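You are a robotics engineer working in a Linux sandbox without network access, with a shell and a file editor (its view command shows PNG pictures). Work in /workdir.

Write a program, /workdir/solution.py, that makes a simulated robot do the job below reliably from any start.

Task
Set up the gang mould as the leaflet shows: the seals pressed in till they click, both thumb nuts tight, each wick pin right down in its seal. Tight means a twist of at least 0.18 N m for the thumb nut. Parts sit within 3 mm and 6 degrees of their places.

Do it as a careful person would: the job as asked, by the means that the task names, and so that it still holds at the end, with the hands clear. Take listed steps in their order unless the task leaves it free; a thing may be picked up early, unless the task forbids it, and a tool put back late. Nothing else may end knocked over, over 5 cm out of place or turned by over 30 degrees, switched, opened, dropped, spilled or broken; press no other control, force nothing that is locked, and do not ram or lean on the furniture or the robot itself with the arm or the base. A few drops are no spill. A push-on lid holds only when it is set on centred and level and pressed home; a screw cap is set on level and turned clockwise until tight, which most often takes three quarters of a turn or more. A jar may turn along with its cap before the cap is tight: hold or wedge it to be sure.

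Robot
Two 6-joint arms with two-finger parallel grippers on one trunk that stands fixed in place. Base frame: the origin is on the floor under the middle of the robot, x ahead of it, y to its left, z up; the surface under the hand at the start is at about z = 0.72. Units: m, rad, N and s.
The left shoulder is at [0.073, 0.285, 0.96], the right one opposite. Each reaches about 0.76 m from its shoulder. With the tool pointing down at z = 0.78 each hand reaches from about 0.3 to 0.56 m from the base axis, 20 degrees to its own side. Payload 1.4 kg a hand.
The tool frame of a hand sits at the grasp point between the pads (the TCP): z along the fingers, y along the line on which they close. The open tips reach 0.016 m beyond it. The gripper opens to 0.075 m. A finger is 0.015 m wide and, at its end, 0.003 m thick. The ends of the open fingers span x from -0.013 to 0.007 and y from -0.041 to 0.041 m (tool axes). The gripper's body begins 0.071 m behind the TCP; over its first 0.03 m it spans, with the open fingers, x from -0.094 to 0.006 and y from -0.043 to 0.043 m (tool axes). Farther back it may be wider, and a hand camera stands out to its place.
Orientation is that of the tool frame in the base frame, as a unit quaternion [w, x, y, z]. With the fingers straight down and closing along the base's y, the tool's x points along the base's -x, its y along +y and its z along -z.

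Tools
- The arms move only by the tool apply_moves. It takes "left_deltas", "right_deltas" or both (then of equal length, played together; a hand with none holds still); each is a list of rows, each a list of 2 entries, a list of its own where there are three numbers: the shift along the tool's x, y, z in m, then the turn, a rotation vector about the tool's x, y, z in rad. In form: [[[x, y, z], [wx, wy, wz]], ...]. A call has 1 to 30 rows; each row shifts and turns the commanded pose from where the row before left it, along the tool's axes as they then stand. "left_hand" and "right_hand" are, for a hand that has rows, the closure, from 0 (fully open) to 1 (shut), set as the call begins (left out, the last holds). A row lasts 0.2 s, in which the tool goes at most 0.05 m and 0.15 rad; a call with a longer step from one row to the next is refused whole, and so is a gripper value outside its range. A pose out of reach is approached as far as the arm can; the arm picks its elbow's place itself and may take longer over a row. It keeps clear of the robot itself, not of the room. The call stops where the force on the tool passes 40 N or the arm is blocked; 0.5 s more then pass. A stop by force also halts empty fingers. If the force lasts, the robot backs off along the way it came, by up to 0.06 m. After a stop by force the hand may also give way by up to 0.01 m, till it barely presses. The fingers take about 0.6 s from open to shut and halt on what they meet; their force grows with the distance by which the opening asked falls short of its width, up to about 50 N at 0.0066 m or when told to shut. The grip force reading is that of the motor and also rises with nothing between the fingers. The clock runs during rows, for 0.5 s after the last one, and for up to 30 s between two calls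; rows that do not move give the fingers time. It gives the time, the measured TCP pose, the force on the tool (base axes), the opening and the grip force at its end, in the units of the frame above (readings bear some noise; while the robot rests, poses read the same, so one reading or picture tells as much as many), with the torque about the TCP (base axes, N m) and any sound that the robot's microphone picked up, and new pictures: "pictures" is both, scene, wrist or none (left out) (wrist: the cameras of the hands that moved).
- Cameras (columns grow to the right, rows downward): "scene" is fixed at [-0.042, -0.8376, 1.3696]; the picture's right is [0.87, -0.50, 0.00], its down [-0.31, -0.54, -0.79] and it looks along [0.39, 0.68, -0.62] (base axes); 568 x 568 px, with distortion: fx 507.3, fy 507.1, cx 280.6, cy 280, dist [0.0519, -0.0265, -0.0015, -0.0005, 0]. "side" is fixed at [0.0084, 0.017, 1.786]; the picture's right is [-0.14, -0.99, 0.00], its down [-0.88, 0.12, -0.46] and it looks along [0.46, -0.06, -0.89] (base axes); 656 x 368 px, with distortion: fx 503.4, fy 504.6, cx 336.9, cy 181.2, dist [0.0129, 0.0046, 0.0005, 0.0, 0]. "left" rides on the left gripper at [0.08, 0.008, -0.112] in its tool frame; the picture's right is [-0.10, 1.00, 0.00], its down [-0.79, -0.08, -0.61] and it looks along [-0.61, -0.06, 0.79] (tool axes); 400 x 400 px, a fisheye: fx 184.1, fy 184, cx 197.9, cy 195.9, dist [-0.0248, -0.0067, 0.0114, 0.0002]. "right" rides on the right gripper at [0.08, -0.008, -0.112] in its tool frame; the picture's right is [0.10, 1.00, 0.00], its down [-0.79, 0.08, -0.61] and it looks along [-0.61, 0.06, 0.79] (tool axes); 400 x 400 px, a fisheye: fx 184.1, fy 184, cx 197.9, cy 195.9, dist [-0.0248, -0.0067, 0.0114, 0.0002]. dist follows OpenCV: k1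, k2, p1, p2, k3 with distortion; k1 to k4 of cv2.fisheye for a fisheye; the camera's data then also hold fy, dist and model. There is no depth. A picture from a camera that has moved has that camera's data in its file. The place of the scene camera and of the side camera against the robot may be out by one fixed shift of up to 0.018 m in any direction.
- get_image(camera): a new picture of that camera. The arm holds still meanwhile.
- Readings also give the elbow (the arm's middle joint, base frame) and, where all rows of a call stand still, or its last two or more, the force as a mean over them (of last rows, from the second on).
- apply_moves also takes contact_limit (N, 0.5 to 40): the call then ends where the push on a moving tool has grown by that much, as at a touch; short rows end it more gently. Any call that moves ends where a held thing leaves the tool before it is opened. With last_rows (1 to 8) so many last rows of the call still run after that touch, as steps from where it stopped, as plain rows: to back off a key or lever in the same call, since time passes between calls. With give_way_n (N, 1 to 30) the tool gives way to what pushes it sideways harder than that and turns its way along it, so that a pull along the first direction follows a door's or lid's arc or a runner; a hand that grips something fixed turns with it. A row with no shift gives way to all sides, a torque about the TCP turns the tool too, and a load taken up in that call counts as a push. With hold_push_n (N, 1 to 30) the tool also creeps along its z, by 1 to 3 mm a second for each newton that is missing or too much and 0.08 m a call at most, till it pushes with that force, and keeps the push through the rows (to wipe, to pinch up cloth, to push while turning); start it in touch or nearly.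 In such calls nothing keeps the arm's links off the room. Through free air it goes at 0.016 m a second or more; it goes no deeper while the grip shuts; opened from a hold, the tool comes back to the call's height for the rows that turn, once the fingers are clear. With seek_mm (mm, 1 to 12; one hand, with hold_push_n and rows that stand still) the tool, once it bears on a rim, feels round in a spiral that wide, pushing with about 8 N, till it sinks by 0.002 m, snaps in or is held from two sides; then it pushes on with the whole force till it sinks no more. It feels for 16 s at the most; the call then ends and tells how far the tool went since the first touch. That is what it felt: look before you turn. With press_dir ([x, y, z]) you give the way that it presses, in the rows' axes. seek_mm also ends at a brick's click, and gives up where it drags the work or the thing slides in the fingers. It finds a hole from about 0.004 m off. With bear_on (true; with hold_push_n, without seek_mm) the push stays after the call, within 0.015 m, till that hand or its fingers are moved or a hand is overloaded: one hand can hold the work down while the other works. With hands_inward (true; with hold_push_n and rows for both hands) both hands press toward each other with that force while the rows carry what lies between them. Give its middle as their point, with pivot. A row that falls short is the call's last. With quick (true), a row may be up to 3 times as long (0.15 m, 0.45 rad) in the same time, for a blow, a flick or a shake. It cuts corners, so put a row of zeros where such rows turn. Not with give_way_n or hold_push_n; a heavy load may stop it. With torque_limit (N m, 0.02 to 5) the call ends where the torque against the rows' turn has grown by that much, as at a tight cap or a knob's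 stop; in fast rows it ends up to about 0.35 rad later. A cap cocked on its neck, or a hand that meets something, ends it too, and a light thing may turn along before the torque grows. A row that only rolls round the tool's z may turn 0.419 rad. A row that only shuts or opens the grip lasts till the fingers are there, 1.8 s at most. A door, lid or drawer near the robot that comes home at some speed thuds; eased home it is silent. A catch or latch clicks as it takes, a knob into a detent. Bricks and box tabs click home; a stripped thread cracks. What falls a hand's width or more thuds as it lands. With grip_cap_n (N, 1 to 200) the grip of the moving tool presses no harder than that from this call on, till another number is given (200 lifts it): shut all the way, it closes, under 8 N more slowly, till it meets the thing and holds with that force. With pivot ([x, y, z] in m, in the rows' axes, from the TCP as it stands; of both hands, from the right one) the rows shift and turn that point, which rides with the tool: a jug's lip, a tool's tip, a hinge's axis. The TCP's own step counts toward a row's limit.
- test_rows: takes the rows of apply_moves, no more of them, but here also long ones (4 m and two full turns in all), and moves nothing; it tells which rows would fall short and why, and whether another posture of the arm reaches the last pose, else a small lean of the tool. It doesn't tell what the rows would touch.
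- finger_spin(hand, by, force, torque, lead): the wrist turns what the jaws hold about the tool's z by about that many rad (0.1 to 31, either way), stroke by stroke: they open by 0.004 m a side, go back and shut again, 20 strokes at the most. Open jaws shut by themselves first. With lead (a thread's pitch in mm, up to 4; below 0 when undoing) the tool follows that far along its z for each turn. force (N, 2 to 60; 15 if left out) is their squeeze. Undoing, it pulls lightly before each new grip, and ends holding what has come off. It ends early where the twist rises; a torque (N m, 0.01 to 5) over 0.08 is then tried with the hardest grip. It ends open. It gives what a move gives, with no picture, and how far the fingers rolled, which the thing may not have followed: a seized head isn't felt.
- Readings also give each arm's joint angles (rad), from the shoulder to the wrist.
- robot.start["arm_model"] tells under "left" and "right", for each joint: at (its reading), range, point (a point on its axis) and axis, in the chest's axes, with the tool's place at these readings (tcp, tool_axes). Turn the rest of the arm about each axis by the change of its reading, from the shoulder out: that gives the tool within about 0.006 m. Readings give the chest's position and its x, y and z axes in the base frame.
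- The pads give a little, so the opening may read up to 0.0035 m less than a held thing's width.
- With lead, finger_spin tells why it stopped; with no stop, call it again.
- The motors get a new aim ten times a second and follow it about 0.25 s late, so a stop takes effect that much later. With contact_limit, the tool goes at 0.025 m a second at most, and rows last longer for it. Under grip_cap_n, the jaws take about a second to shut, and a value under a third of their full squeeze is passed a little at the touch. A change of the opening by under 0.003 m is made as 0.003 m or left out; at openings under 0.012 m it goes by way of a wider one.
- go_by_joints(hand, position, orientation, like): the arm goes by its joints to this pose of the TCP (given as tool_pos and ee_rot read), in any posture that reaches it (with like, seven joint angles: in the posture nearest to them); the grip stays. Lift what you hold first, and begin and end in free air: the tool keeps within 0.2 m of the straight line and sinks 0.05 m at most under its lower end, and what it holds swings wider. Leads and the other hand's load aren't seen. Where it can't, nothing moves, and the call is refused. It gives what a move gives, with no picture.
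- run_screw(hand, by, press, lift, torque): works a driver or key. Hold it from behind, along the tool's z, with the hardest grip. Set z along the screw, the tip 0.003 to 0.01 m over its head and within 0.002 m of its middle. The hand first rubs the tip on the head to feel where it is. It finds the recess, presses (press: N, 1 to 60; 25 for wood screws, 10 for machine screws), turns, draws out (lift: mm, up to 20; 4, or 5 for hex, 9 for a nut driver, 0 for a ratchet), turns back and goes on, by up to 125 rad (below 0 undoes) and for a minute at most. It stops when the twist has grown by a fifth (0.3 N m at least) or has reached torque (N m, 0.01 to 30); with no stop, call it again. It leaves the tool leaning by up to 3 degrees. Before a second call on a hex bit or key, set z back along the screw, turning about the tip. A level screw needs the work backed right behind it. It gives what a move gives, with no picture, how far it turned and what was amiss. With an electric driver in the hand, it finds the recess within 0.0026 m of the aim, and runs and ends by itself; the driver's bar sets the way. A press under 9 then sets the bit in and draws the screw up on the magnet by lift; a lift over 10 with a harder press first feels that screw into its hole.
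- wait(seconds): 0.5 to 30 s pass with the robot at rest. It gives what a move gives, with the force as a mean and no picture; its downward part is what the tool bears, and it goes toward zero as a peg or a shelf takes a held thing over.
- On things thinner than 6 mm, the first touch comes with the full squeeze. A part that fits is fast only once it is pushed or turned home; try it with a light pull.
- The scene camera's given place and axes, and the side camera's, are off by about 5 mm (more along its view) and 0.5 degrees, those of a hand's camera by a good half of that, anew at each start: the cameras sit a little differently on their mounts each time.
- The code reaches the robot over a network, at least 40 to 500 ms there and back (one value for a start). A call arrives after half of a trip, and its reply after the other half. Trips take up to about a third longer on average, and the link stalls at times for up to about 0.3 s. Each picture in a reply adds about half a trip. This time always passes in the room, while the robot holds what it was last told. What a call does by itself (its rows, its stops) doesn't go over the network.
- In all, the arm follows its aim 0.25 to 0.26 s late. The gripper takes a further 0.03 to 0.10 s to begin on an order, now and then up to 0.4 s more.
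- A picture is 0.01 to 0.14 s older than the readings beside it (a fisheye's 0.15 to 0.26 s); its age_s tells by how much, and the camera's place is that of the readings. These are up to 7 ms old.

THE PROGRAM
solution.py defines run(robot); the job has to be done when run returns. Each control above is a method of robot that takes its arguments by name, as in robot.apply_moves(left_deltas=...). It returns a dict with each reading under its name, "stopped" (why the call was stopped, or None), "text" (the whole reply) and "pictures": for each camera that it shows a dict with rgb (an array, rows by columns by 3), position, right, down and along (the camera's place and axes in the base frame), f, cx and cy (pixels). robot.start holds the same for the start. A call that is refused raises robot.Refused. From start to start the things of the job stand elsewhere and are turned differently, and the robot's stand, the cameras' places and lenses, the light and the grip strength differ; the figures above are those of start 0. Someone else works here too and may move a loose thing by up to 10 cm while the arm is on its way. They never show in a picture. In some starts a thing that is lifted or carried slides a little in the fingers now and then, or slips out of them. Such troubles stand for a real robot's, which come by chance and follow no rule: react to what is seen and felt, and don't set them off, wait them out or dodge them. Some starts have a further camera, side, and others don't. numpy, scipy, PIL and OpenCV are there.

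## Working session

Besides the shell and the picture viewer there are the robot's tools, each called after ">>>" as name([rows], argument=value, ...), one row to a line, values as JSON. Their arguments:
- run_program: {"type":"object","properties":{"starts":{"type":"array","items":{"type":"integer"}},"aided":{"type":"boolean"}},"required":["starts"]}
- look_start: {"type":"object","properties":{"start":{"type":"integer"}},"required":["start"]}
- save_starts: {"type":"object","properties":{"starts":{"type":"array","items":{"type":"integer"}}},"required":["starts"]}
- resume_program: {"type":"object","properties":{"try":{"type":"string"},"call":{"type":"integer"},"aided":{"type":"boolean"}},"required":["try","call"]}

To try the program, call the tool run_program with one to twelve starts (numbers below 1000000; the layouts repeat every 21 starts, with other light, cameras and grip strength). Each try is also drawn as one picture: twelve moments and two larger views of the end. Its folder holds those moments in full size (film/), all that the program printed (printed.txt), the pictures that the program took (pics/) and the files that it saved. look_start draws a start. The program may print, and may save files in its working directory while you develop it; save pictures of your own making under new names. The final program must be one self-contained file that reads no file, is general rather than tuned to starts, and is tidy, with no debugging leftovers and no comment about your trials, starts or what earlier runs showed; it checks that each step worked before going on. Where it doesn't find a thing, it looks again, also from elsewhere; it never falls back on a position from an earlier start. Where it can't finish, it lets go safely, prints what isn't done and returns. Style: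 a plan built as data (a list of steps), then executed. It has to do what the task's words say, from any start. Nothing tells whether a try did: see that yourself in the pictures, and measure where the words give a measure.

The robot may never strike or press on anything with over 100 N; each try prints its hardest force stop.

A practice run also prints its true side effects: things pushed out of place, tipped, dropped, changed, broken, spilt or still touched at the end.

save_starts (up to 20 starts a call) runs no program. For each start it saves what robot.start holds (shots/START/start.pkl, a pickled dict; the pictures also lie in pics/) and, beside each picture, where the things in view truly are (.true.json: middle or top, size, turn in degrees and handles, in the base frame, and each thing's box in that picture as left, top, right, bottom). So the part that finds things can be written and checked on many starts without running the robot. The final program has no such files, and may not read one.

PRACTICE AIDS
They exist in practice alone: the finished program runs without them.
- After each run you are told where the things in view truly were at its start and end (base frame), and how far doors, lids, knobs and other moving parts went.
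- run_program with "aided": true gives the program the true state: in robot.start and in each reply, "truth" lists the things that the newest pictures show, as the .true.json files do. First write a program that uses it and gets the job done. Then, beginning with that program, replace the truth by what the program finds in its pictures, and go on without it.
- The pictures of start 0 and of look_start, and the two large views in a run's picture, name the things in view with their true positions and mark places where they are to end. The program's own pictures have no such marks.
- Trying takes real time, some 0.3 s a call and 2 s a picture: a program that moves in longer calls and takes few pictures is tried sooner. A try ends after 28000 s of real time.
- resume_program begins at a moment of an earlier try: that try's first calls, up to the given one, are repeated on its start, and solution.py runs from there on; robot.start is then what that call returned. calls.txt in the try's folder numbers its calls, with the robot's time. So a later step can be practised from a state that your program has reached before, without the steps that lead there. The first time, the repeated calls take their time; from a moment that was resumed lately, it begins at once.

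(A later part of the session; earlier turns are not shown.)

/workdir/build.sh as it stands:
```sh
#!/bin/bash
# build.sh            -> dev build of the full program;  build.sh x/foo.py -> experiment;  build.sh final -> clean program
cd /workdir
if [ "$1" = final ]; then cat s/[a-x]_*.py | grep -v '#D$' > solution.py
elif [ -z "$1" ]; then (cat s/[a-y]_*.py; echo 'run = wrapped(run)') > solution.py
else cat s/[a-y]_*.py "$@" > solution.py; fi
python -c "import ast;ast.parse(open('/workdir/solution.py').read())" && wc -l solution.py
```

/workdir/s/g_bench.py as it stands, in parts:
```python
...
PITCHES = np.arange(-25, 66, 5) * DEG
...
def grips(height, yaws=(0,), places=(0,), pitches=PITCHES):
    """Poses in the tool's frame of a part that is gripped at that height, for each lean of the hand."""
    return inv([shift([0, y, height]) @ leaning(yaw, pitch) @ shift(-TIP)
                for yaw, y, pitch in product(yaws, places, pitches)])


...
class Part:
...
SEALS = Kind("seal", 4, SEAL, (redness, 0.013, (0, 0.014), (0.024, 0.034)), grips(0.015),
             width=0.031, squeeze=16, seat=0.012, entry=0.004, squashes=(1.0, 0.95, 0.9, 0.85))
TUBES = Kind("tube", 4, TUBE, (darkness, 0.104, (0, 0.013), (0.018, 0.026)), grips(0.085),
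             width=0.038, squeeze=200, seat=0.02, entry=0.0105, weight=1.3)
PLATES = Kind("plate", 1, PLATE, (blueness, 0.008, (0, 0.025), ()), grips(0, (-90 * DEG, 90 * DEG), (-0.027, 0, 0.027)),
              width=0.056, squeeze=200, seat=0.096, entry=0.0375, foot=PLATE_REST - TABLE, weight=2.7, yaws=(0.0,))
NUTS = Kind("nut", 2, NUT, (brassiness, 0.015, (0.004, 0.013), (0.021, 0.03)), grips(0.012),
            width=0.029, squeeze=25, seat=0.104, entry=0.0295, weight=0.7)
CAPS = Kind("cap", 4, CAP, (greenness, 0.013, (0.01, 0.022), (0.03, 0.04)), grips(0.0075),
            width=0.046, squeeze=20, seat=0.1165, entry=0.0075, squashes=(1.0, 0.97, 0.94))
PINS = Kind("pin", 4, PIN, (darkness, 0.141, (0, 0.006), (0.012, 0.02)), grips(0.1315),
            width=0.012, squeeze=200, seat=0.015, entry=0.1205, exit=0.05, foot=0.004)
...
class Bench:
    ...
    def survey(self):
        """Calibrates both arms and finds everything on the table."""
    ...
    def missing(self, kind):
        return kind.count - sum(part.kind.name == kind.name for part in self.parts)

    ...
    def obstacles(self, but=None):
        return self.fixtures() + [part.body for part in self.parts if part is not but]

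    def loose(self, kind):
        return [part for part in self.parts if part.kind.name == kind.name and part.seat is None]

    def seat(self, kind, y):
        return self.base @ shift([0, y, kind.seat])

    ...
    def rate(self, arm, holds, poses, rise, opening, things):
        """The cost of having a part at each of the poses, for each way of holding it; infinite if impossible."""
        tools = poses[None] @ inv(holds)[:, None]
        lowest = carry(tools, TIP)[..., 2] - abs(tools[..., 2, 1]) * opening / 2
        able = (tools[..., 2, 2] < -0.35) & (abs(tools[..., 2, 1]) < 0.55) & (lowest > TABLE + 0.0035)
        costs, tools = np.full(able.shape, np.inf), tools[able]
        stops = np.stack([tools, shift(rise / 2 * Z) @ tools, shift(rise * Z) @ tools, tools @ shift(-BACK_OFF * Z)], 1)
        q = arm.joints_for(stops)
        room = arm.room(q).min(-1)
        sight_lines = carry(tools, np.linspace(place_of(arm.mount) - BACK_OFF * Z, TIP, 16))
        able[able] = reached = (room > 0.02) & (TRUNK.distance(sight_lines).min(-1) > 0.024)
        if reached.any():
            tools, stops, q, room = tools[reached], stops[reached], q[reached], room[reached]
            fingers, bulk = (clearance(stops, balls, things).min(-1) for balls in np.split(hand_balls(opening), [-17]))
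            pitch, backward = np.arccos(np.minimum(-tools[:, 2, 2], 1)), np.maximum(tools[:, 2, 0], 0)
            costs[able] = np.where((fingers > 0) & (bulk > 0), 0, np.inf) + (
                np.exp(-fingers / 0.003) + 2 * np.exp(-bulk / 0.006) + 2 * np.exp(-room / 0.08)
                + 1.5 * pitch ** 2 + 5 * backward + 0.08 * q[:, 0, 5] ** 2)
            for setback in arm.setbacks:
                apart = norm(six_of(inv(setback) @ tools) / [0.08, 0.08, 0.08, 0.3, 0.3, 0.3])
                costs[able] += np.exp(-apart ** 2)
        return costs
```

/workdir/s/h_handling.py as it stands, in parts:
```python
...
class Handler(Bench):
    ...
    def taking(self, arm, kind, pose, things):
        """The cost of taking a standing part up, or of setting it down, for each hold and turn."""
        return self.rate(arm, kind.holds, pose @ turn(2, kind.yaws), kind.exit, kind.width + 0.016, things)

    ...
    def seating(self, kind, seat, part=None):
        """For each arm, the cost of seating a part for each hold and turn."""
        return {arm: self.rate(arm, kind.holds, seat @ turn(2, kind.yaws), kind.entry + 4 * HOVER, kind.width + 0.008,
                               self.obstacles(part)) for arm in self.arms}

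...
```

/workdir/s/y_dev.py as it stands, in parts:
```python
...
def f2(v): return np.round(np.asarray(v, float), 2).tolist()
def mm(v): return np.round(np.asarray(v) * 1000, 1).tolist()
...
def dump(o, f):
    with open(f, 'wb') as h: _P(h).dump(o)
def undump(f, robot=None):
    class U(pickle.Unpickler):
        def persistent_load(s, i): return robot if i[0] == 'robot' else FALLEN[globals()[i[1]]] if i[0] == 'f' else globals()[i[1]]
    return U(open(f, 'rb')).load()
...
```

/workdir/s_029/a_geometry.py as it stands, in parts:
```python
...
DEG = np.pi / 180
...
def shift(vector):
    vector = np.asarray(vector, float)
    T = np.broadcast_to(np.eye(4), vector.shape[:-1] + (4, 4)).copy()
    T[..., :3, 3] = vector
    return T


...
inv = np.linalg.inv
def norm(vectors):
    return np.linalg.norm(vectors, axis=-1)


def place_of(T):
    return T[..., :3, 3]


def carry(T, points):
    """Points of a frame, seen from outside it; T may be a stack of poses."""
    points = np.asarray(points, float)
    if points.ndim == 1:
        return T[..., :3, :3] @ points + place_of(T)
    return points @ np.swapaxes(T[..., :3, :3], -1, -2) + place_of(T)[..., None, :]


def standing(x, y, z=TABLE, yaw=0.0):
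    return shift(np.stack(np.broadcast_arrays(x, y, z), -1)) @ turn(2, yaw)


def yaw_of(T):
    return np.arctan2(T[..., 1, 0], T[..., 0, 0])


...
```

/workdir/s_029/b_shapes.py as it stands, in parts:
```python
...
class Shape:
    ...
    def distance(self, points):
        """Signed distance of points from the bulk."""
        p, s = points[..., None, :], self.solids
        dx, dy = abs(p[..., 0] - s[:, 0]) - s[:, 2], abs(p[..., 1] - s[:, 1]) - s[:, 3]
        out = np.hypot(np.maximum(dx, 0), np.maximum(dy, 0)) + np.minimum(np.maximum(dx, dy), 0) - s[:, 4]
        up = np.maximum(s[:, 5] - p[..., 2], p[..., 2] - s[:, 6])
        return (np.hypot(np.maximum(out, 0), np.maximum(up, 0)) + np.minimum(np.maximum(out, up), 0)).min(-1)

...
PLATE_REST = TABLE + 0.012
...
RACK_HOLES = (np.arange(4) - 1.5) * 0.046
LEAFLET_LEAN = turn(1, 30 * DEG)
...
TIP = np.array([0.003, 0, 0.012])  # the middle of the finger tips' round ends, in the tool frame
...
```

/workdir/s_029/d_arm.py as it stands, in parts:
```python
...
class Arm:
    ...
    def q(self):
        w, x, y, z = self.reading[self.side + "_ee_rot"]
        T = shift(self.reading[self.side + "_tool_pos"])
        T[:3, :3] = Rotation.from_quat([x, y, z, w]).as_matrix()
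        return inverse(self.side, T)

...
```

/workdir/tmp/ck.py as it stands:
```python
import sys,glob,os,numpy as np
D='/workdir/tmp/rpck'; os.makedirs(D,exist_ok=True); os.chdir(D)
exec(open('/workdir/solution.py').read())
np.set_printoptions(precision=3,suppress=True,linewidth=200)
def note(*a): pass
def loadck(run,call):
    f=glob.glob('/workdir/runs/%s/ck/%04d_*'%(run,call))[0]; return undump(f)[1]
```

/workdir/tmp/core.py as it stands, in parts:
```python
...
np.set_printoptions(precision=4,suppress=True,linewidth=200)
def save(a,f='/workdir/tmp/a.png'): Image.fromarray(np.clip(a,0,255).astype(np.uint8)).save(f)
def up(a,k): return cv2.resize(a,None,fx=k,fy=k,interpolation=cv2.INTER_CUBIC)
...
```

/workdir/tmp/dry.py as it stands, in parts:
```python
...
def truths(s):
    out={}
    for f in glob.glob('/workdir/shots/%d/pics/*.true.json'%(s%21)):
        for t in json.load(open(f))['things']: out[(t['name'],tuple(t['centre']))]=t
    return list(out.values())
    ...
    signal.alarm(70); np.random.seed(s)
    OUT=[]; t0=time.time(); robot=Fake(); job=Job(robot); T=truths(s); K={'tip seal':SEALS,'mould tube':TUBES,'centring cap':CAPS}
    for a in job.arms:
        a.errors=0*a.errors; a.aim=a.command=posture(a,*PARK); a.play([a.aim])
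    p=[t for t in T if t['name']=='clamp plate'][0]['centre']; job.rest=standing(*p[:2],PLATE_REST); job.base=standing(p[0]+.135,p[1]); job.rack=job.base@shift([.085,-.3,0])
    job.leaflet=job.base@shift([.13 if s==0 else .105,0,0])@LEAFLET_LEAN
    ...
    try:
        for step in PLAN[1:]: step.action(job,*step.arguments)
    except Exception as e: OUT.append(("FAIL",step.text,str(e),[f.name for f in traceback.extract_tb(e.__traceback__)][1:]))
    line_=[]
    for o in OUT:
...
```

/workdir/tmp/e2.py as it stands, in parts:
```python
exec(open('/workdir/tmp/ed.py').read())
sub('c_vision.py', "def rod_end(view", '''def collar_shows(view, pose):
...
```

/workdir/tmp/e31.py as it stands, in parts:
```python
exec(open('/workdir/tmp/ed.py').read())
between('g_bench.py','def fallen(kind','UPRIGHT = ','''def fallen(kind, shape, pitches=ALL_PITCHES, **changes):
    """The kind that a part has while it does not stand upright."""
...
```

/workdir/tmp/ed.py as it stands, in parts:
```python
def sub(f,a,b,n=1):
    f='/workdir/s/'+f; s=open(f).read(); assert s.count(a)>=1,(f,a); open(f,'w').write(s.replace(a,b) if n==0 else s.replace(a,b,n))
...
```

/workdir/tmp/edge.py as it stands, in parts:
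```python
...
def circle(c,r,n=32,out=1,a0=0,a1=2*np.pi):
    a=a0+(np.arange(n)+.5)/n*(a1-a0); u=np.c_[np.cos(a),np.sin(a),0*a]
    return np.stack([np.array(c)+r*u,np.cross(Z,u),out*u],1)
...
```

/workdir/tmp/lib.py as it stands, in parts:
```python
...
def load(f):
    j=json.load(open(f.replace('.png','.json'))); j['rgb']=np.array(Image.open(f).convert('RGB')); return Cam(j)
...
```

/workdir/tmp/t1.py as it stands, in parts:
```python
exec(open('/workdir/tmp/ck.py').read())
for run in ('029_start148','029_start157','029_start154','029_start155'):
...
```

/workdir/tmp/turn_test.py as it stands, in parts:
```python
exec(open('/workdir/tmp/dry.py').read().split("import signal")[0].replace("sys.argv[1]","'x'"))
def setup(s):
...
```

```bash
cd /workdir && grep -v "^   look\|^   over\|^   rod\|twist\|found [sctn]\|settle\|press" runs/031_start148/notes.txt | cut -c1-170; ls runs/031_start148 runs/031_start148/film
```

```text
resumed /workdir/runs/029_start148/ck/0249_457.20_stand_tube.pkl 457.2
move plate left [0.3, 5.0, 0.0, -0.06] [276.0, 14.0, 732.0] True
   locate plate 185 0.98 [-0.2, -0.9, -1.3]
   locate plate 135 0.98 [-0.5, 0.7, 0.7]
   gripped 55.6 53.0
   hold 114 0.96 [0.6, 0.0, -0.8, 0.2, 3.0, -0.2] 55.6 tip [-0.0, 27.5, -0.1]
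DROP 0.8 [322.3, 16.0, 843.4]
TROUBLE 262 drop dropped
  found plate [329.7, 17.9, 727.1] 1507 0.99 [14.18, 0.23]
  found plate [317.2, 12.3, 832.2] 1323 0.07 [0.88, 0.83]
move plate left [3.7, 40.0, 0.0, 0.0] [329.7, 17.9, 727.1] ([276.0, 14.0, 746.8], [14.18, 32.0])
   locate plate 144 0.94 [0.0, -0.8, -0.1]
   locate plate 132 0.8 [-0.0, -0.0, 0.3]
   gripped 17.2 53.4
   hold 129 0.95 [-1.9, 0.0, 2.4, 3.4, -165.1, 3.1] 16.4 tip [0.6, 0.0, 5.0]
   ! 61 stopped in row 3 (left hand): the held thing left the tool; the commanded pose is now the measured one
TROUBLE 310 drop the left arm stopped: stopped in row 3 (left hand): the held thing left the tool; the commanded pose is now the measured one
  found plate [332.6, 23.9, 726.6] 1832 0.97 [13.3, -0.01]
  found plate [317.8, 14.8, 828.3] 1546 0.08 [1.5, 0.41]
move plate right [3.83, 40.0, 0.0, 0.0] [332.6, 23.9, 726.6] ([276.0, 14.0, 746.8], [13.3, 32.0])
   locate plate 143 0.94 [-0.5, 0.8, 0.1]
   locate plate 132 0.89 [1.1, -0.5, 0.5]
   gripped 18.0 53.2
   hold 125 0.98 [-1.3, 0.2, 3.1, -8.1, -235.2, -2.1] 16.4 tip [-0.2, 0.0, 3.1]
   hold 125 0.94 [0.0, -0.0, 0.0, -0.1, 0.4, 0.0] 16.4 tip [-2.7, -0.1, 5.3]
   let go 20.0 [8.4, 8.4, 8.4, 8.3, 8.3, 8.4]
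move plate right [0.33, 10.0, 0.0, -0.06] [278.0, 15.2, 732.0] True
   locate plate 176 0.91 [0.6, 2.0, 2.3]
   locate plate 133 0.83 [-0.7, -0.6, 0.1]
   gripped 55.6 52.6
   hold 112 0.97 [0.6, 0.1, -0.4, -2.2, -15.5, 2.9] 55.6 tip [-0.0, -27.0, -0.0]
   hold 112 0.97 [0.0, 0.0, 0.0, -2.6, -0.4, 0.2] 55.6 tip [0.1, -26.4, -0.3]
   let go 20.0 [15.9, 16.0, 16.0, 16.0, 16.0, 16.0]
== ck 381 t 678.0 drop_plate
move plate right [0.33, 10.0, 0.0, -0.06] [279.7, 15.5, 732.0] True
   locate plate 179 0.89 [0.7, 0.4, 2.0]
   locate plate 133 0.8 [-1.2, -0.5, 0.7]
   gripped 55.6 53.3
   hold 111 0.97 [0.1, 0.1, 0.2, -4.2, -17.4, 2.8] 55.6 tip [0.0, -26.3, -1.3]
   ! 143 stopped in row 4 (right hand): the held thing left the tool; the commanded pose is now the measured one
TROUBLE 392 drop the right arm stopped: stopped in row 4 (right hand): the held thing left the tool; the commanded pose is now the measured one
  found plate [280.6, 12.5, 733.0] 1578 0.99 [0.93, -0.38]
  found plate [281.5, 8.6, 832.6] 1368 0.06 [1.85, -0.24]
move plate right [1.03, 5.0, 0.0, 0.0] [280.6, 12.5, 733.0] ([276.0, 14.0, 732.0], [0.93, 0.0])
   locate plate 136 1.0 [-0.8, 0.1, 0.0]
   locate plate 129 1.0 [0.1, -0.0, -0.3]
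   gripped 16.0 53.3
   hold 123 0.98 [-2.6, 0.1, -0.3, -1.0, -4.5, -1.8] 16.0 tip [-1.2, 0.0, 6.3]
   hold 122 1.0 [-0.1, -0.0, 0.1, -1.2, 1.1, -0.3] 16.0 tip [-3.8, -0.1, 5.8]
   let go 20.0 [12.4, 12.5, 12.5, 12.5, 12.5, 12.5]
move plate left [0.52, 10.0, 0.0, -0.06] [277.0, 11.1, 732.0] True
   locate plate 170 0.95 [-2.3, 1.1, 2.8]
   locate plate 138 0.93 [-0.1, -0.2, -0.8]
   gripped 55.6 52.5
   hold 112 1.0 [0.3, 0.0, -0.2, 0.8, -11.1, -0.1] 55.6 tip [-0.0, 0.5, -0.0]
   hold 112 0.98 [0.1, 0.0, -0.1, 1.1, -0.9, -0.1] 55.6 tip [-0.0, 0.2, -0.1]
   let go 20.0 [14.5, 14.5, 14.5, 14.5, 14.5, 14.5]
== ck 464 t 809.7 drop_plate
move plate left [0.52, 10.0, 0.0, -0.06] [276.4, 12.9, 732.0] True
   locate plate 169 0.99 [-0.2, -0.7, 2.0]
   locate plate 128 1.0 [-0.2, 0.9, -0.5]
   gripped 55.6 53.6
   hold 111 1.0 [0.9, -0.0, -0.3, 0.4, -11.0, -3.4] 55.6 tip [-0.0, 0.2, -0.6]
DROP 1.0 [390.5, 13.8, 877.7]
TROUBLE 476 drop dropped
  found plate [336.7, 18.1, 725.8] 1553 0.86 [12.02, 0.07]
  found plate [322.2, 12.7, 826.8] 1436 0.07 [1.59, 0.32]
move plate right [4.34, 40.0, 0.0, 0.0] [336.7, 18.1, 725.8] ([276.0, 14.0, 746.8], [12.02, 32.0])
   locate plate 144 0.74 [1.1, 0.5, 0.6]
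   locate plate 132 0.64 [0.2, 0.0, 0.1]
   gripped 15.2 52.7
   hold 129 0.94 [0.3, 0.1, 2.8, -5.6, -89.0, -1.0] 15.2 tip [0.2, 0.0, 4.8]
   hold 128 0.88 [-0.1, 0.0, 0.2, -0.2, 4.0, -0.2] 15.2 tip [-1.1, -0.1, 7.2]
   let go 20.0 [20.5, 20.5, 20.4, 20.4, 20.5, 20.5]
move plate right [0.79, 10.0, 0.0, -0.06] [275.4, 14.5, 732.0] True
   locate plate 181 0.92 [-1.6, 1.2, 1.9]
   locate plate 134 0.82 [0.2, -1.4, 0.5]
   gripped 55.6 53.1
   hold 114 0.97 [0.2, 0.1, 0.1, -3.0, -12.7, 5.5] 55.6 tip [-0.0, -27.1, 0.2]
== ck 538 t 932.1 drop_plate
   hold 114 0.97 [0.0, 0.0, 0.0, -2.1, -0.5, 0.4] 55.6 tip [0.1, -27.0, 0.3]
   let go 20.0 [16.1, 16.1, 16.1, 16.1, 16.1, 16.1]
  seen tube 126 [0.75, 0.74] [1.1, -0.4, 0.4, -2.4, 6.4, -0.0]
  seen tube 111 [0.84, 0.92] [0.0, 0.5, 0.0, 1.6, -1.4, -0.0]
  seen tube 111 [0.8, 0.89] [0.0, 0.3, 0.4, -6.7, -2.9, -0.0]
  seen tube 136 [0.87, 0.48] [0.7, -0.2, 0.3, -4.8, 17.4, 0.0]
move plate right [0.79, 10.0, 0.0, -0.06] [273.4, 13.1, 732.0] True
   locate plate 186 0.98 [1.1, -0.0, -0.1]
   locate plate 134 0.98 [0.0, -0.3, 0.6]
   gripped 55.6 53.1
   hold 119 0.97 [0.3, 0.1, 0.3, -1.1, 3.2, -1.5] 55.6 tip [0.0, -26.0, 0.8]
   hold 120 0.98 [0.1, 0.0, 0.5, -3.3, 1.5, 0.6] 55.6 tip [0.1, -25.7, 1.1]
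   hold 120 0.97 [-0.0, -0.0, -0.1, -1.0, 1.3, -0.3] 55.6 tip [0.1, -25.7, 1.6]
   at [-1.4, -0.6, -11.7] [8.8, 7.5] [-1.2, -0.6, -4.0] 55.6 need -4.5
   at [-0.5, -1.2, 12.9] [6.1, 7.6] [-1.1, 0.1, -2.7] 55.6 need 23.0
   at [-0.5, -0.6, 5.2] [0.4, 7.4] [3.6, 3.3, -2.1] 55.6 need 13.0
   at [-0.8, -0.5, -0.4] [1.8, 6.1] [1.9, 1.7, -0.3] 55.6 need 3.0
   let go 20.0 [13.7, 12.2, 10.7, 9.2, 7.7, 6.2]
  seen plate 124 [1.0, 0.27] [-0.3, 0.9, -0.8, -2.1, 8.3, 0.0]
== ck 582 t 1014.6 lay_plate
real 567 sim 1018.7 calls 583 cpu 48
runs/031_start148:
calls.txt
ck
film
film.png
log.pkl
notes.txt
pics
printed.txt
solution.py
views.pk

runs/031_start148/film:
00_0s.png
01_38s.png
02_84s.png
03_129s.png
04_183s.png
05_256s.png
06_319s.png
07_439s.png
08_608s.png
09_749s.png
10_878s.png
11_1019s.png
```

```bash
cd /workdir && cp -r s s_031 && : > ckpt/use.txt && ./build.sh && cat > tmp/t2.py <<'E'
exec(open('/workdir/tmp/ck.py').read())
import re,pickle
lay={}
for f in sorted(glob.glob('/workdir/runs/0[2-9]*/ck/*survey.pkl')):
    s=int(re.search(r'start(\d+)',f).group(1))
    try: job=undump(f)[1]
    except Exception as e: continue
    if len(job.parts)!=19: continue
    lay[s%21]=(s,place_of(job.rest)[:2],[(p.kind.name,place_of(p.pose)[:2]) for p in job.parts[5:]],place_of(inv(job.base)@job.leaflet),place_of(inv(job.base)@job.rack),yaw_of(job.base))
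print(sorted(lay))
pickle.dump(lay,open('/workdir/tmp/lay.pkl','wb'))
im=np.full((700,1400,3),255,np.uint8); col=dict(seal=(220,0,0),tube=(90,90,90),cap=(0,160,0),nut=(220,170,0))
def P(x,y): return int(700-y*1000),int(700-(x+.2)*1000)
cv2.rectangle(im,P(-.028,.158),P(.028,-.158),(0,0,255)); cv2.rectangle(im,P(.095,.16),P(.175,-.16),(0,0,0)); cv2.rectangle(im,P(.206,-.21),P(.234,-.39),(0,0,0)); cv2.rectangle(im,P(-.12,-.58),P(.46,.62),(0,0,0))
for k,(s,r,ps,lf,rk,yw) in sorted(lay.items()):
    print(k,s,mm(r),mm(lf[:2]),mm(rk[:2]),f2(yw/DEG))
    for n,p in ps:
        c=P(*(p-r)); cv2.circle(im,c,8,col[n],-1); cv2.putText(im,str(k),(c[0]+8,c[1]),0,.4,col[n])
cv2.imwrite('/workdir/tmp/a.png',im[...,::-1])
E
python tmp/t2.py
```

```text
2256 solution.py
[0, 1, 2, 3, 4, 5, 6, 7, 8, 9, 10, 11, 12, 13, 14, 15, 16, 17, 18, 19, 20]
0 147 [340.0, -82.0] [128.0, -0.0] [87.3, -298.3] 0.11
1 148 [276.0, 14.0] [128.0, 0.0] [84.3, -297.9] -0.06
2 149 [388.0, 24.0] [124.0, -27.0] [85.1, -298.3] -2.01
3 3 [332.0, 10.0] [106.0, 24.0] [84.8, -297.7] -0.08
4 151 [380.0, -38.0] [87.8, 42.1] [82.1, -298.1] 0.01
5 152 [284.0, 12.0] [130.0, -36.0] [84.8, -299.6] 1.86
6 153 [336.0, 4.0] [108.0, 33.0] [84.5, -297.5] 1.91
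7 154 [334.0, -120.0] [114.0, -27.0] [82.6, -297.4] -2.02
8 155 [332.0, 54.0] [123.8, -11.9] [85.0, -297.9] -0.18
9 9 [340.0, -42.0] [121.7, -9.0] [84.1, -297.9] 1.94
10 10 [434.0, -82.0] [131.7, 66.1] [86.3, -298.1] 0.04
11 158 [328.0, -32.0] [75.7, 33.2] [82.2, -297.7] -2.29
12 159 [332.0, -76.0] [118.0, 6.0] [84.0, -298.2] 2.0
13 118 [384.0, 14.0] [124.0, -36.0] [84.4, -297.6] 1.97
14 140 [384.0, 28.0] [121.8, -18.0] [85.8, -300.0] -0.02
15 120 [384.0, -24.0] [102.0, 29.4] [81.1, -296.7] -2.03
16 142 [288.0, 22.0] [110.0, 21.0] [84.8, -298.4] -2.04
17 143 [384.0, -48.0] [128.0, -0.0] [84.4, -298.0] -0.09
18 144 [334.0, -80.0] [114.2, 33.0] [82.1, -296.2] 0.01
19 145 [338.0, -136.0] [103.8, 17.9] [86.8, -296.0] -0.12
20 125 [334.0, -132.0] [126.0, -72.0] [82.8, -294.0] -0.07
```

View /workdir/tmp/a.png

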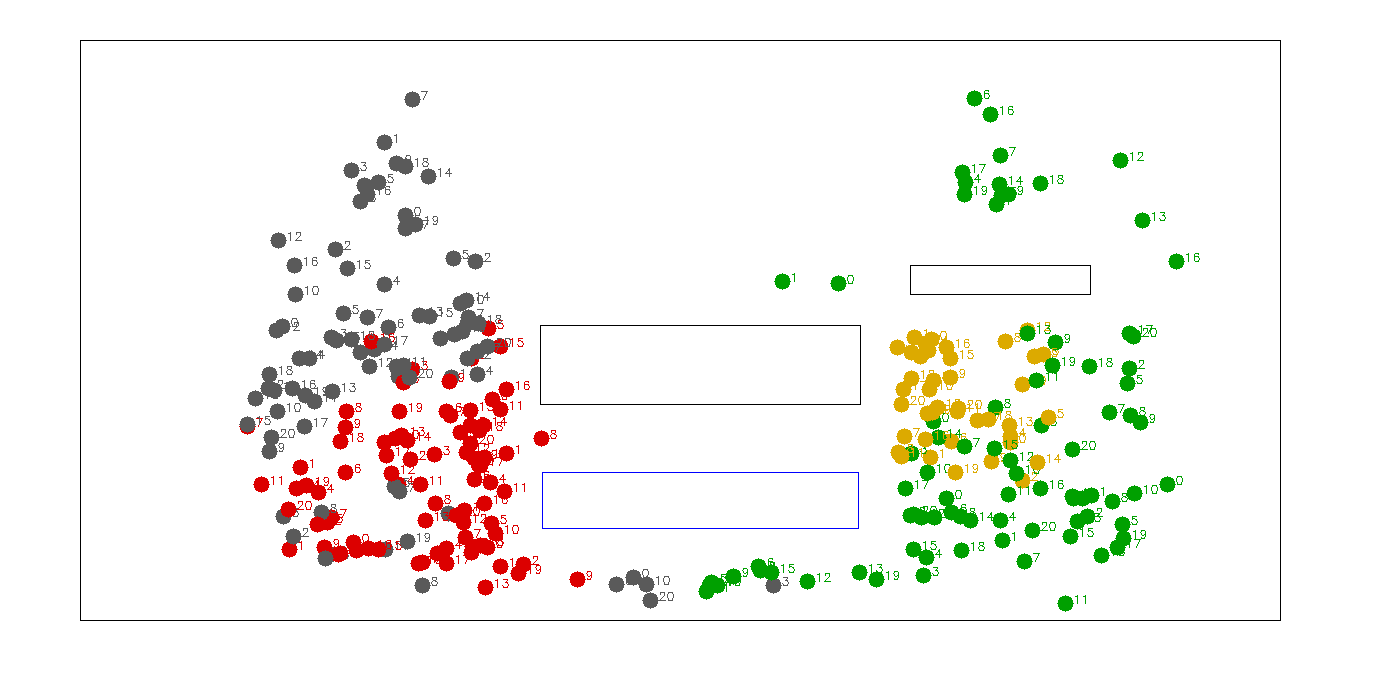

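```bash
cd /workdir && python - <<'E'
s=open('/workdir/tmp/dry.py').read()
a=s.index("    p=[t for t in T"); b=s.index("    try:\n        for step")
s=s[:a]+'''    lay=pickle.load(open('/workdir/tmp/lay.pkl','rb')); L=list(lay.values()); p=L[np.random.randint(21)][1]+[.006,0]
    job.rest=standing(*p,PLATE_REST); job.base=standing(p[0]+.135,p[1]); job.rack=job.base@shift([.085,-.3,0]); job.leaflet=job.base@shift([.12,0,0])@LEAFLET_LEAN
    job.parts=[Part(PLATES,job.rest)]+[Part(PINS,job.rack@shift([0,y,.004])) for y in RACK_HOLES]
    for kind in (SEALS,TUBES,NUTS,CAPS):
        pool=np.array([q-l[1] for l in L for n,q in l[2] if n==kind.name]); far=max(norm([q[0]-.06,abs(q[1])-.3]) for l in L for n,q in l[2] if n==kind.name)
        while job.missing(kind):
            xy=p+pool[np.random.randint(len(pool))]+np.random.normal(size=2)*.012
            if norm([xy[0]-.06,abs(xy[1])-.3])<far+.005 and xy[0]>max(.205,p[0]-.1) and min(sh.distance(carry(inv(ps),[*xy,.73])) for sh,ps in job.obstacles())>.042: job.parts.append(Part(kind,standing(*xy)))
    P0=[(q.kind.name,mm(place_of(q.pose)[:2])) for q in job.parts]
'''+s[b:]
s=s.replace("T=truths(s); ","")
s=s[:s.index("    line_=[]")]+'''    bad=[o for o in OUT if o[0]=='FAIL']; costs=[o[3][0] for o in OUT if o[0]=='move']
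    print(s,mm(p),round(time.time()-t0),'max %.1f'%max(costs or [0]),[o[0] for o in OUT if o[0] in('drag','out')],bad and (bad,[(q.kind.name,mm(place_of(q.pose)[:2])) for q in job.parts if q.seat is None]),flush=True)
'''
open('/workdir/tmp/mc.py','w').write(s)
E
(timeout 570 python tmp/mc.py $(seq 100 121) > tmp/d1.txt 2>&1 &  timeout 570 python tmp/mc.py $(seq 200 221) > tmp/d2.txt 2>&1; wait); cat tmp/d1.txt tmp/d2.txt | cut -c1-600
```

```text
100 [342.0, 4.0] 32 max 5.3 [] []
101 [294.0, 22.0] 32 max 3.4 [] []
102 [440.0, -82.0] 28 max 5.1 [] []
103 [346.0, -82.0] 32 max 1.3 [] []
104 [338.0, 10.0] 27 max 2.0 [] []
105 [440.0, -82.0] 30 max 5.1 [] []
106 [338.0, 54.0] 31 max 2.4 [] []
107 [390.0, 14.0] 29 max 2.5 [] []
108 [386.0, -38.0] 32 max 2.0 ['drag'] []
109 [346.0, -42.0] 32 max 4.5 [] []
110 [440.0, -82.0] 29 max 5.1 [] []
111 [340.0, -132.0] 31 max 1.8 ['drag'] []
112 [340.0, -120.0] 28 max 2.0 [] []
113 [338.0, 10.0] 27 max 2.0 [] []
114 [390.0, 28.0] 30 max 2.7 ['drag'] []
115 [390.0, -48.0] 26 max 2.0 [] []
116 [390.0, -24.0] 27 max 2.1 [] []
117 [338.0, 54.0] 33 max 2.4 ['drag'] []
118 [440.0, -82.0] 15 max 2.1 [] ([('FAIL', 'lay the clamp plate over the tubes', 'no hand can bring a plate to its place', ['lay_plate', 'put', 'fetch', 'choose'])], [('plate', [440.0, -82.0]), ('pin', [660.0, -451.0]), ('pin', [660.0, -405.0]), ('pin', [660.0, -359.0]), ('pin', [660.0, -313.0]), ('nut', [504.0, -388.4]), ('nut', [513.0, -291.6]), ('cap', [438.3, -294.6]), ('cap', [428.1, -361.1]), ('cap', [532.9, -510.0]), ('cap', [736.3, -390.1])])
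200 [338.0, -76.0] 28 max 1.5 [] []
201 [440.0, -82.0] 27 max 5.1 [] []
202 [344.0, -136.0] 31 max 1.8 [] []
203 [340.0, -80.0] 37 max 3.8 ['drag'] []
204 [394.0, 24.0] 31 max 2.7 ['drag'] []
205 [282.0, 14.0] 29 max 2.2 [] []
206 [390.0, -48.0] 32 max 2.0 ['drag'] []
207 [346.0, -42.0] 28 max 1.6 [] []
208 [346.0, -42.0] 33 max 2.1 ['drag'] []
209 [390.0, 14.0] 28 max 2.5 [] []
210 [390.0, 28.0] 28 max 2.7 [] []
211 [346.0, -42.0] 30 max 2.0 ['drag'] []
212 [282.0, 14.0] 29 max 2.1 [] []
213 [294.0, 22.0] 28 max 2.9 [] []
214 [394.0, 24.0] 28 max 2.7 [] []
215 [346.0, -42.0] 30 max 2.2 ['drag'] []
216 [390.0, 14.0] 28 max 2.5 [] []
217 [390.0, -48.0] 27 max 2.0 [] []
218 [290.0, 12.0] 28 max 2.0 [] []
```

```bash
cd /workdir && cat > tmp/t1.py <<'E'
exec(open('/workdir/tmp/ck.py').read())
np.set_printoptions(precision=1,linewidth=220)
f=sorted(glob.glob('/workdir/runs/029_start157/ck/*stand_tube*'))[-1]; job=undump(f)[1]
p=job.loose(PLATES)[0]; th=job.obstacles(p); print(PITCHES/DEG)
for a in job.arms:
    t=job.taking(a,PLATES,p.pose,th).reshape(6,-1); s=job.seating(PLATES,job.seat(PLATES,0),p)[a].reshape(6,-1)
    print(a.side); 
    for i in range(6):
        if t[i].min()<np.inf or s[i].min()<np.inf: print(i,'take',t[i]); print(i,'seat',s[i])
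E
python tmp/t1.py
```

```text
[-25. -20. -15. -10.  -5.   0.   5.  10.  15.  20.  25.  30.  35.  40.  45.  50.  55.  60.  65.]
left
0 take [inf inf inf inf inf inf inf inf inf 1.  0.5 0.5 0.7 0.9 1.8 inf inf inf inf]
0 seat [inf inf inf inf inf inf inf inf inf inf inf inf inf inf inf inf inf inf inf]
1 take [inf inf inf inf inf inf inf inf 0.7 0.4 0.4 0.5 0.6 0.8 1.1 1.8 inf inf inf]
1 seat [inf inf inf inf inf inf inf inf inf inf inf inf inf inf inf inf inf inf inf]
2 take [inf inf inf inf inf inf inf 0.5 0.3 0.3 0.4 0.5 0.6 0.8 1.1 1.8 inf inf inf]
2 seat [inf inf inf inf inf inf inf inf inf inf inf inf inf inf inf inf inf inf inf]
right
0 take [2.7 2.2 1.7 1.3 0.9 0.5 0.8 1.1 1.9 inf inf inf inf inf inf inf inf inf inf]
0 seat [inf 3.8 3.3 inf inf inf inf inf inf inf inf inf inf inf inf inf inf inf inf]
1 take [2.8 2.3 1.9 1.5 1.1 0.9 1.3 inf inf inf inf inf inf inf inf inf inf inf inf]
1 seat [4.2 3.4 inf inf inf inf inf inf inf inf inf inf inf inf inf inf inf inf inf]
2 take [3.  2.5 2.1 1.8 1.5 1.5 inf inf inf inf inf inf inf inf inf inf inf inf inf]
2 seat [4.5 inf inf inf inf inf inf inf inf inf inf inf inf inf inf inf inf inf inf]
3 take [2.8 2.1 1.5 1.  0.6 0.1 0.1 0.2 0.2 0.3 0.4 0.5 0.7 0.9 1.2 1.9 inf inf inf]
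3 seat [inf inf inf inf inf inf inf inf inf inf inf inf inf 2.9 2.2 2.8 3.1 inf inf]
4 take [inf 2.4 1.6 1.  0.6 0.1 0.1 0.1 0.2 0.3 0.4 0.5 0.7 0.9 1.2 1.8 inf inf inf]
4 seat [inf inf inf inf inf inf inf inf inf inf inf inf inf inf inf inf inf inf inf]
5 take [inf inf 2.  1.1 0.6 0.1 0.1 0.1 0.2 0.3 0.4 0.5 0.7 0.9 1.9 inf inf inf inf]
5 seat [inf inf inf inf inf inf inf inf inf inf inf inf inf inf inf inf inf inf inf]
```

```bash
cd /workdir && cat > tmp/e1.py <<'E'
exec(open('/workdir/tmp/ed.py').read())
sub('g_bench.py','''grips(0, (-90 * DEG, 90 * DEG), (-0.027, 0, 0.027)),
''','''grips(0, (-90 * DEG, 90 * DEG), np.arange(-2, 3) * 0.027),
''')
sub('g_bench.py','''        return costs

''','''        off_centre = norm(carry(inv(holds), TIP)[:, :2])
        return costs + (off_centre[:, None] / 0.041) ** 4

''')
E
python tmp/e1.py; ./build.sh; sed -i 's/reshape(6,-1)/reshape(10,-1)/g; s/range(6)/range(10)/' tmp/t1.py; python tmp/t1.py | tail -21; python tmp/mc.py 118
```

```text
2257 solution.py
right
0 take [5.7 5.2 4.7 4.2 3.8 3.4 3.5 3.7 4.1 4.9 inf inf inf inf inf inf inf inf inf]
0 seat [6.5 5.9 5.6 inf inf inf inf inf inf inf inf inf inf inf inf inf inf inf inf]
1 take [2.9 2.4 1.9 1.5 1.1 0.7 0.9 1.3 2.1 inf inf inf inf inf inf inf inf inf inf]
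1 seat [inf 3.9 3.5 inf inf inf inf inf inf inf inf inf inf inf inf inf inf inf inf]
2 take [2.8 2.3 1.9 1.5 1.1 0.9 1.3 inf inf inf inf inf inf inf inf inf inf inf inf]
2 seat [4.2 3.4 inf inf inf inf inf inf inf inf inf inf inf inf inf inf inf inf inf]
3 take [3.1 2.7 2.3 2.  1.7 1.6 inf inf inf inf inf inf inf inf inf inf inf inf inf]
3 seat [4.7 inf inf inf inf inf inf inf inf inf inf inf inf inf inf inf inf inf inf]
4 take [6.3 5.9 5.6 5.4 inf inf inf inf inf inf inf inf inf inf inf inf inf inf inf]
4 seat [inf inf inf inf inf inf inf inf inf inf inf inf inf inf inf inf inf inf inf]
5 take [5.6 5.  4.5 4.  3.6 3.1 3.1 3.2 3.2 3.3 3.4 3.6 3.7 4.  5.2 inf inf inf inf]
5 seat [inf inf inf inf inf inf inf inf inf inf inf inf inf 4.8 4.7 4.8 5.5 inf inf]
6 take [3.  2.3 1.7 1.2 0.7 0.3 0.3 0.3 0.4 0.5 0.6 0.7 0.9 1.1 1.4 2.1 inf inf inf]
6 seat [inf inf inf inf inf inf inf inf inf inf inf inf inf 3.1 2.4 3.  3.3 inf inf]
7 take [inf 2.4 1.6 1.  0.6 0.1 0.1 0.1 0.2 0.3 0.4 0.5 0.7 0.9 1.2 1.8 inf inf inf]
7 seat [inf inf inf inf inf inf inf inf inf inf inf inf inf inf inf inf inf inf inf]
8 take [inf inf 2.2 1.3 0.8 0.3 0.3 0.3 0.4 0.5 0.6 0.7 0.9 1.1 2.1 inf inf inf inf]
8 seat [inf inf inf inf inf inf inf inf inf inf inf inf inf inf inf inf inf inf inf]
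9 take [inf inf inf 4.8 3.7 3.1 3.1 3.1 3.2 3.3 3.4 3.5 3.7 3.9 4.5 inf inf inf inf]
9 seat [inf inf inf inf inf inf inf inf inf inf inf inf inf inf inf inf inf inf inf]
118 [440.0, -82.0] 31 max 13.1 ['drag'] []
```

```bash
cd /workdir && cat build.sh && wc -l s/*.py && cat s/j_plan.py && cat s/y_dev.py
```

```text
#!/bin/bash
# build.sh            -> dev build of the full program;  build.sh x/foo.py -> experiment;  build.sh final -> clean program
cd /workdir
if [ "$1" = final ]; then cat s/[a-x]_*.py | grep -v '#D$' > solution.py
elif [ -z "$1" ]; then (cat s/[a-y]_*.py; echo 'run = wrapped(run)') > solution.py
else cat s/[a-y]_*.py "$@" > solution.py; fi
python -c "import ast;ast.parse(open('/workdir/solution.py').read())" && wc -l solution.py
   161 s/a_geometry.py
   206 s/b_shapes.py
   214 s/c_vision.py
   233 s/d_arm.py
   203 s/e_finding.py
    91 s/f_paths.py
   327 s/g_bench.py
   398 s/h_handling.py
   314 s/i_steps.py
    54 s/j_plan.py
    55 s/y_dev.py
  2256 total
# ---------------------------------------------------------------- the plan

@dataclass
class Step:
    text: str
    action: callable
    arguments: tuple = ()


def for_each(text, action, places):
    return [Step(text.format(number), action, (y,)) for number, y in enumerate(places, 1)]


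PLAN = [
    Step("find the mould and its parts", Job.survey),
    Step("bring out the parts that stand behind the mould", Job.bring_out),
    *for_each("press seal {} in till it clicks", Job.press_seal, POCKETS),
    *for_each("stand tube {} on its seal", Job.stand_tube, POCKETS),
    Step("lay the clamp plate over the tubes", Job.lay_plate),
    *for_each("screw thumb nut {} tight", Job.fasten_nut, POSTS),
    *for_each("set cap {} on its tube", Job.set_cap, POCKETS[::-1]),
    *for_each("push wick pin {} down into its seal", Job.push_pin, POCKETS[::-1]),
]
ATTEMPTS = 10


def perform(job, step):
    for attempt in range(ATTEMPTS):
        try:
            if attempt:
                job.recover(afresh=attempt % 2 == 0)
            return step.action(job, *step.arguments)
        except Trouble as trouble:
            print(f"Could not yet {step.text}: {trouble}.")
            note('TROUBLE', job.robot.n, step.text, trouble)  #D
    raise Trouble(f"could not {step.text}")


def run(robot):
    job, todo = Job(robot), list(PLAN)
    old = resumed(robot)  #D
    if old: job, todo = old, PLAN[old.__dict__.get('done', 2 + sum(p.seated for p in old.parts)):]; job.__class__ = Job  #D
    try:
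        while todo:
            perform(job, todo[0])
            todo.pop(0)
            job.done = len(PLAN) - len(todo); checkpoint(job, PLAN[job.done - 1].action.__name__)  #D
    except Trouble as trouble:
        print(f"Stopping: {trouble}. Not done: {'; '.join(step.text for step in todo)}.")
        with suppress(Trouble):
            job.recover(afresh=True)
    for arm in job.arms:
        with suppress(Trouble):
            job.park(arm)
# ---- development wrapper
import pickle, io, os, time, traceback
LOG = []
def keep_view(v):
    with open('views.pk', 'ab') as f: pickle.dump(v, f)
def note(*a):
    with open('notes.txt', 'a') as f: print(*a, file=f)
def f2(v): return np.round(np.asarray(v, float), 2).tolist()
def mm(v): return np.round(np.asarray(v) * 1000, 1).tolist()
class Recorder:
    def __init__(s, robot): s.r = robot; s.start = robot.start; s.Refused = robot.Refused; s.n = 0; s.clock = robot.start['clock']; LOG.append(('start', {}, dict(robot.start)))
    def __getattr__(s, name):
        f = getattr(s.r, name)
        def call(**kw):
            r = f(**kw); s.n += 1; s.clock = r.get('clock', s.clock); LOG.append((name, kw, {k: v for k, v in r.items() if k != 'pictures'}))
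            for line in r.get('text', '').split('\n'):
                if not line.startswith(('clock', 'stops so far', 'left_', 'right_', 'chest', 'left joints allow', 'right joints allow')) and line.strip(): note('   !', len(LOG) - 1, line[:260])
            return r
        return call
def _rebuild(name): return object.__new__(globals()[name])
class _P(pickle.Pickler):
    def persistent_id(s, o):
        if isinstance(o, Recorder): return ('robot',)
        if isinstance(o, type) and globals().get(o.__name__) is o and o.__module__ == Arm.__module__: return ('g', o.__name__)
        if o is _rebuild: return ('g', '_rebuild')
        if type(o).__name__ in ('Shape', 'Kind'):
            for k, v in globals().items():
                if v is o: return ('g', k)
            if o in UPRIGHT: return ('f', UPRIGHT[o].name.upper() + 'S')
    def reducer_override(s, o):
        if type(o).__module__ == Arm.__module__ and globals().get(type(o).__name__) is type(o): return _rebuild, (type(o).__name__,), o.__dict__
        return NotImplemented
def dump(o, f):
    with open(f, 'wb') as h: _P(h).dump(o)
def undump(f, robot=None):
    class U(pickle.Unpickler):
        def persistent_load(s, i): return robot if i[0] == 'robot' else FALLEN[globals()[i[1]]] if i[0] == 'f' else globals()[i[1]]
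    return U(open(f, 'rb')).load()
def checkpoint(job, label):
    rec = job.robot; os.makedirs('ck', exist_ok=True)
    dump((rec.n, job), 'ck/%04d_%.2f_%s.pkl' % (rec.n, rec.clock, label.replace(' ', '-')))
    note('== ck', rec.n, 't', rec.clock, label)
def resumed(rec):
    if rec.start['clock'] == 0: return None
    import glob
    f = open('/workdir/ckpt/use.txt').read().split()
    f = min(f, key=lambda x: abs(float(os.path.basename(x).split('_')[1]) - rec.start['clock']))
    rec.n, job = undump(f, rec); note('resumed', f, rec.start['clock']); job.__dict__.setdefault('mirages', []); job.__dict__.setdefault('dropped', set()); [a.__dict__.setdefault('setbacks', []) for a in job.arms]; return job
def wrapped(main):
    def run(robot):
        rec = Recorder(robot); t = time.time()
        try: main(rec)
        except BaseException: note(traceback.format_exc()); print(traceback.format_exc()[-900:])
        finally: pickle.dump(LOG, open("log.pkl", "wb")); note('real', round(time.time() - t), 'sim', rec.clock, 'calls', rec.n, 'cpu', round(time.process_time()))
    return run
```

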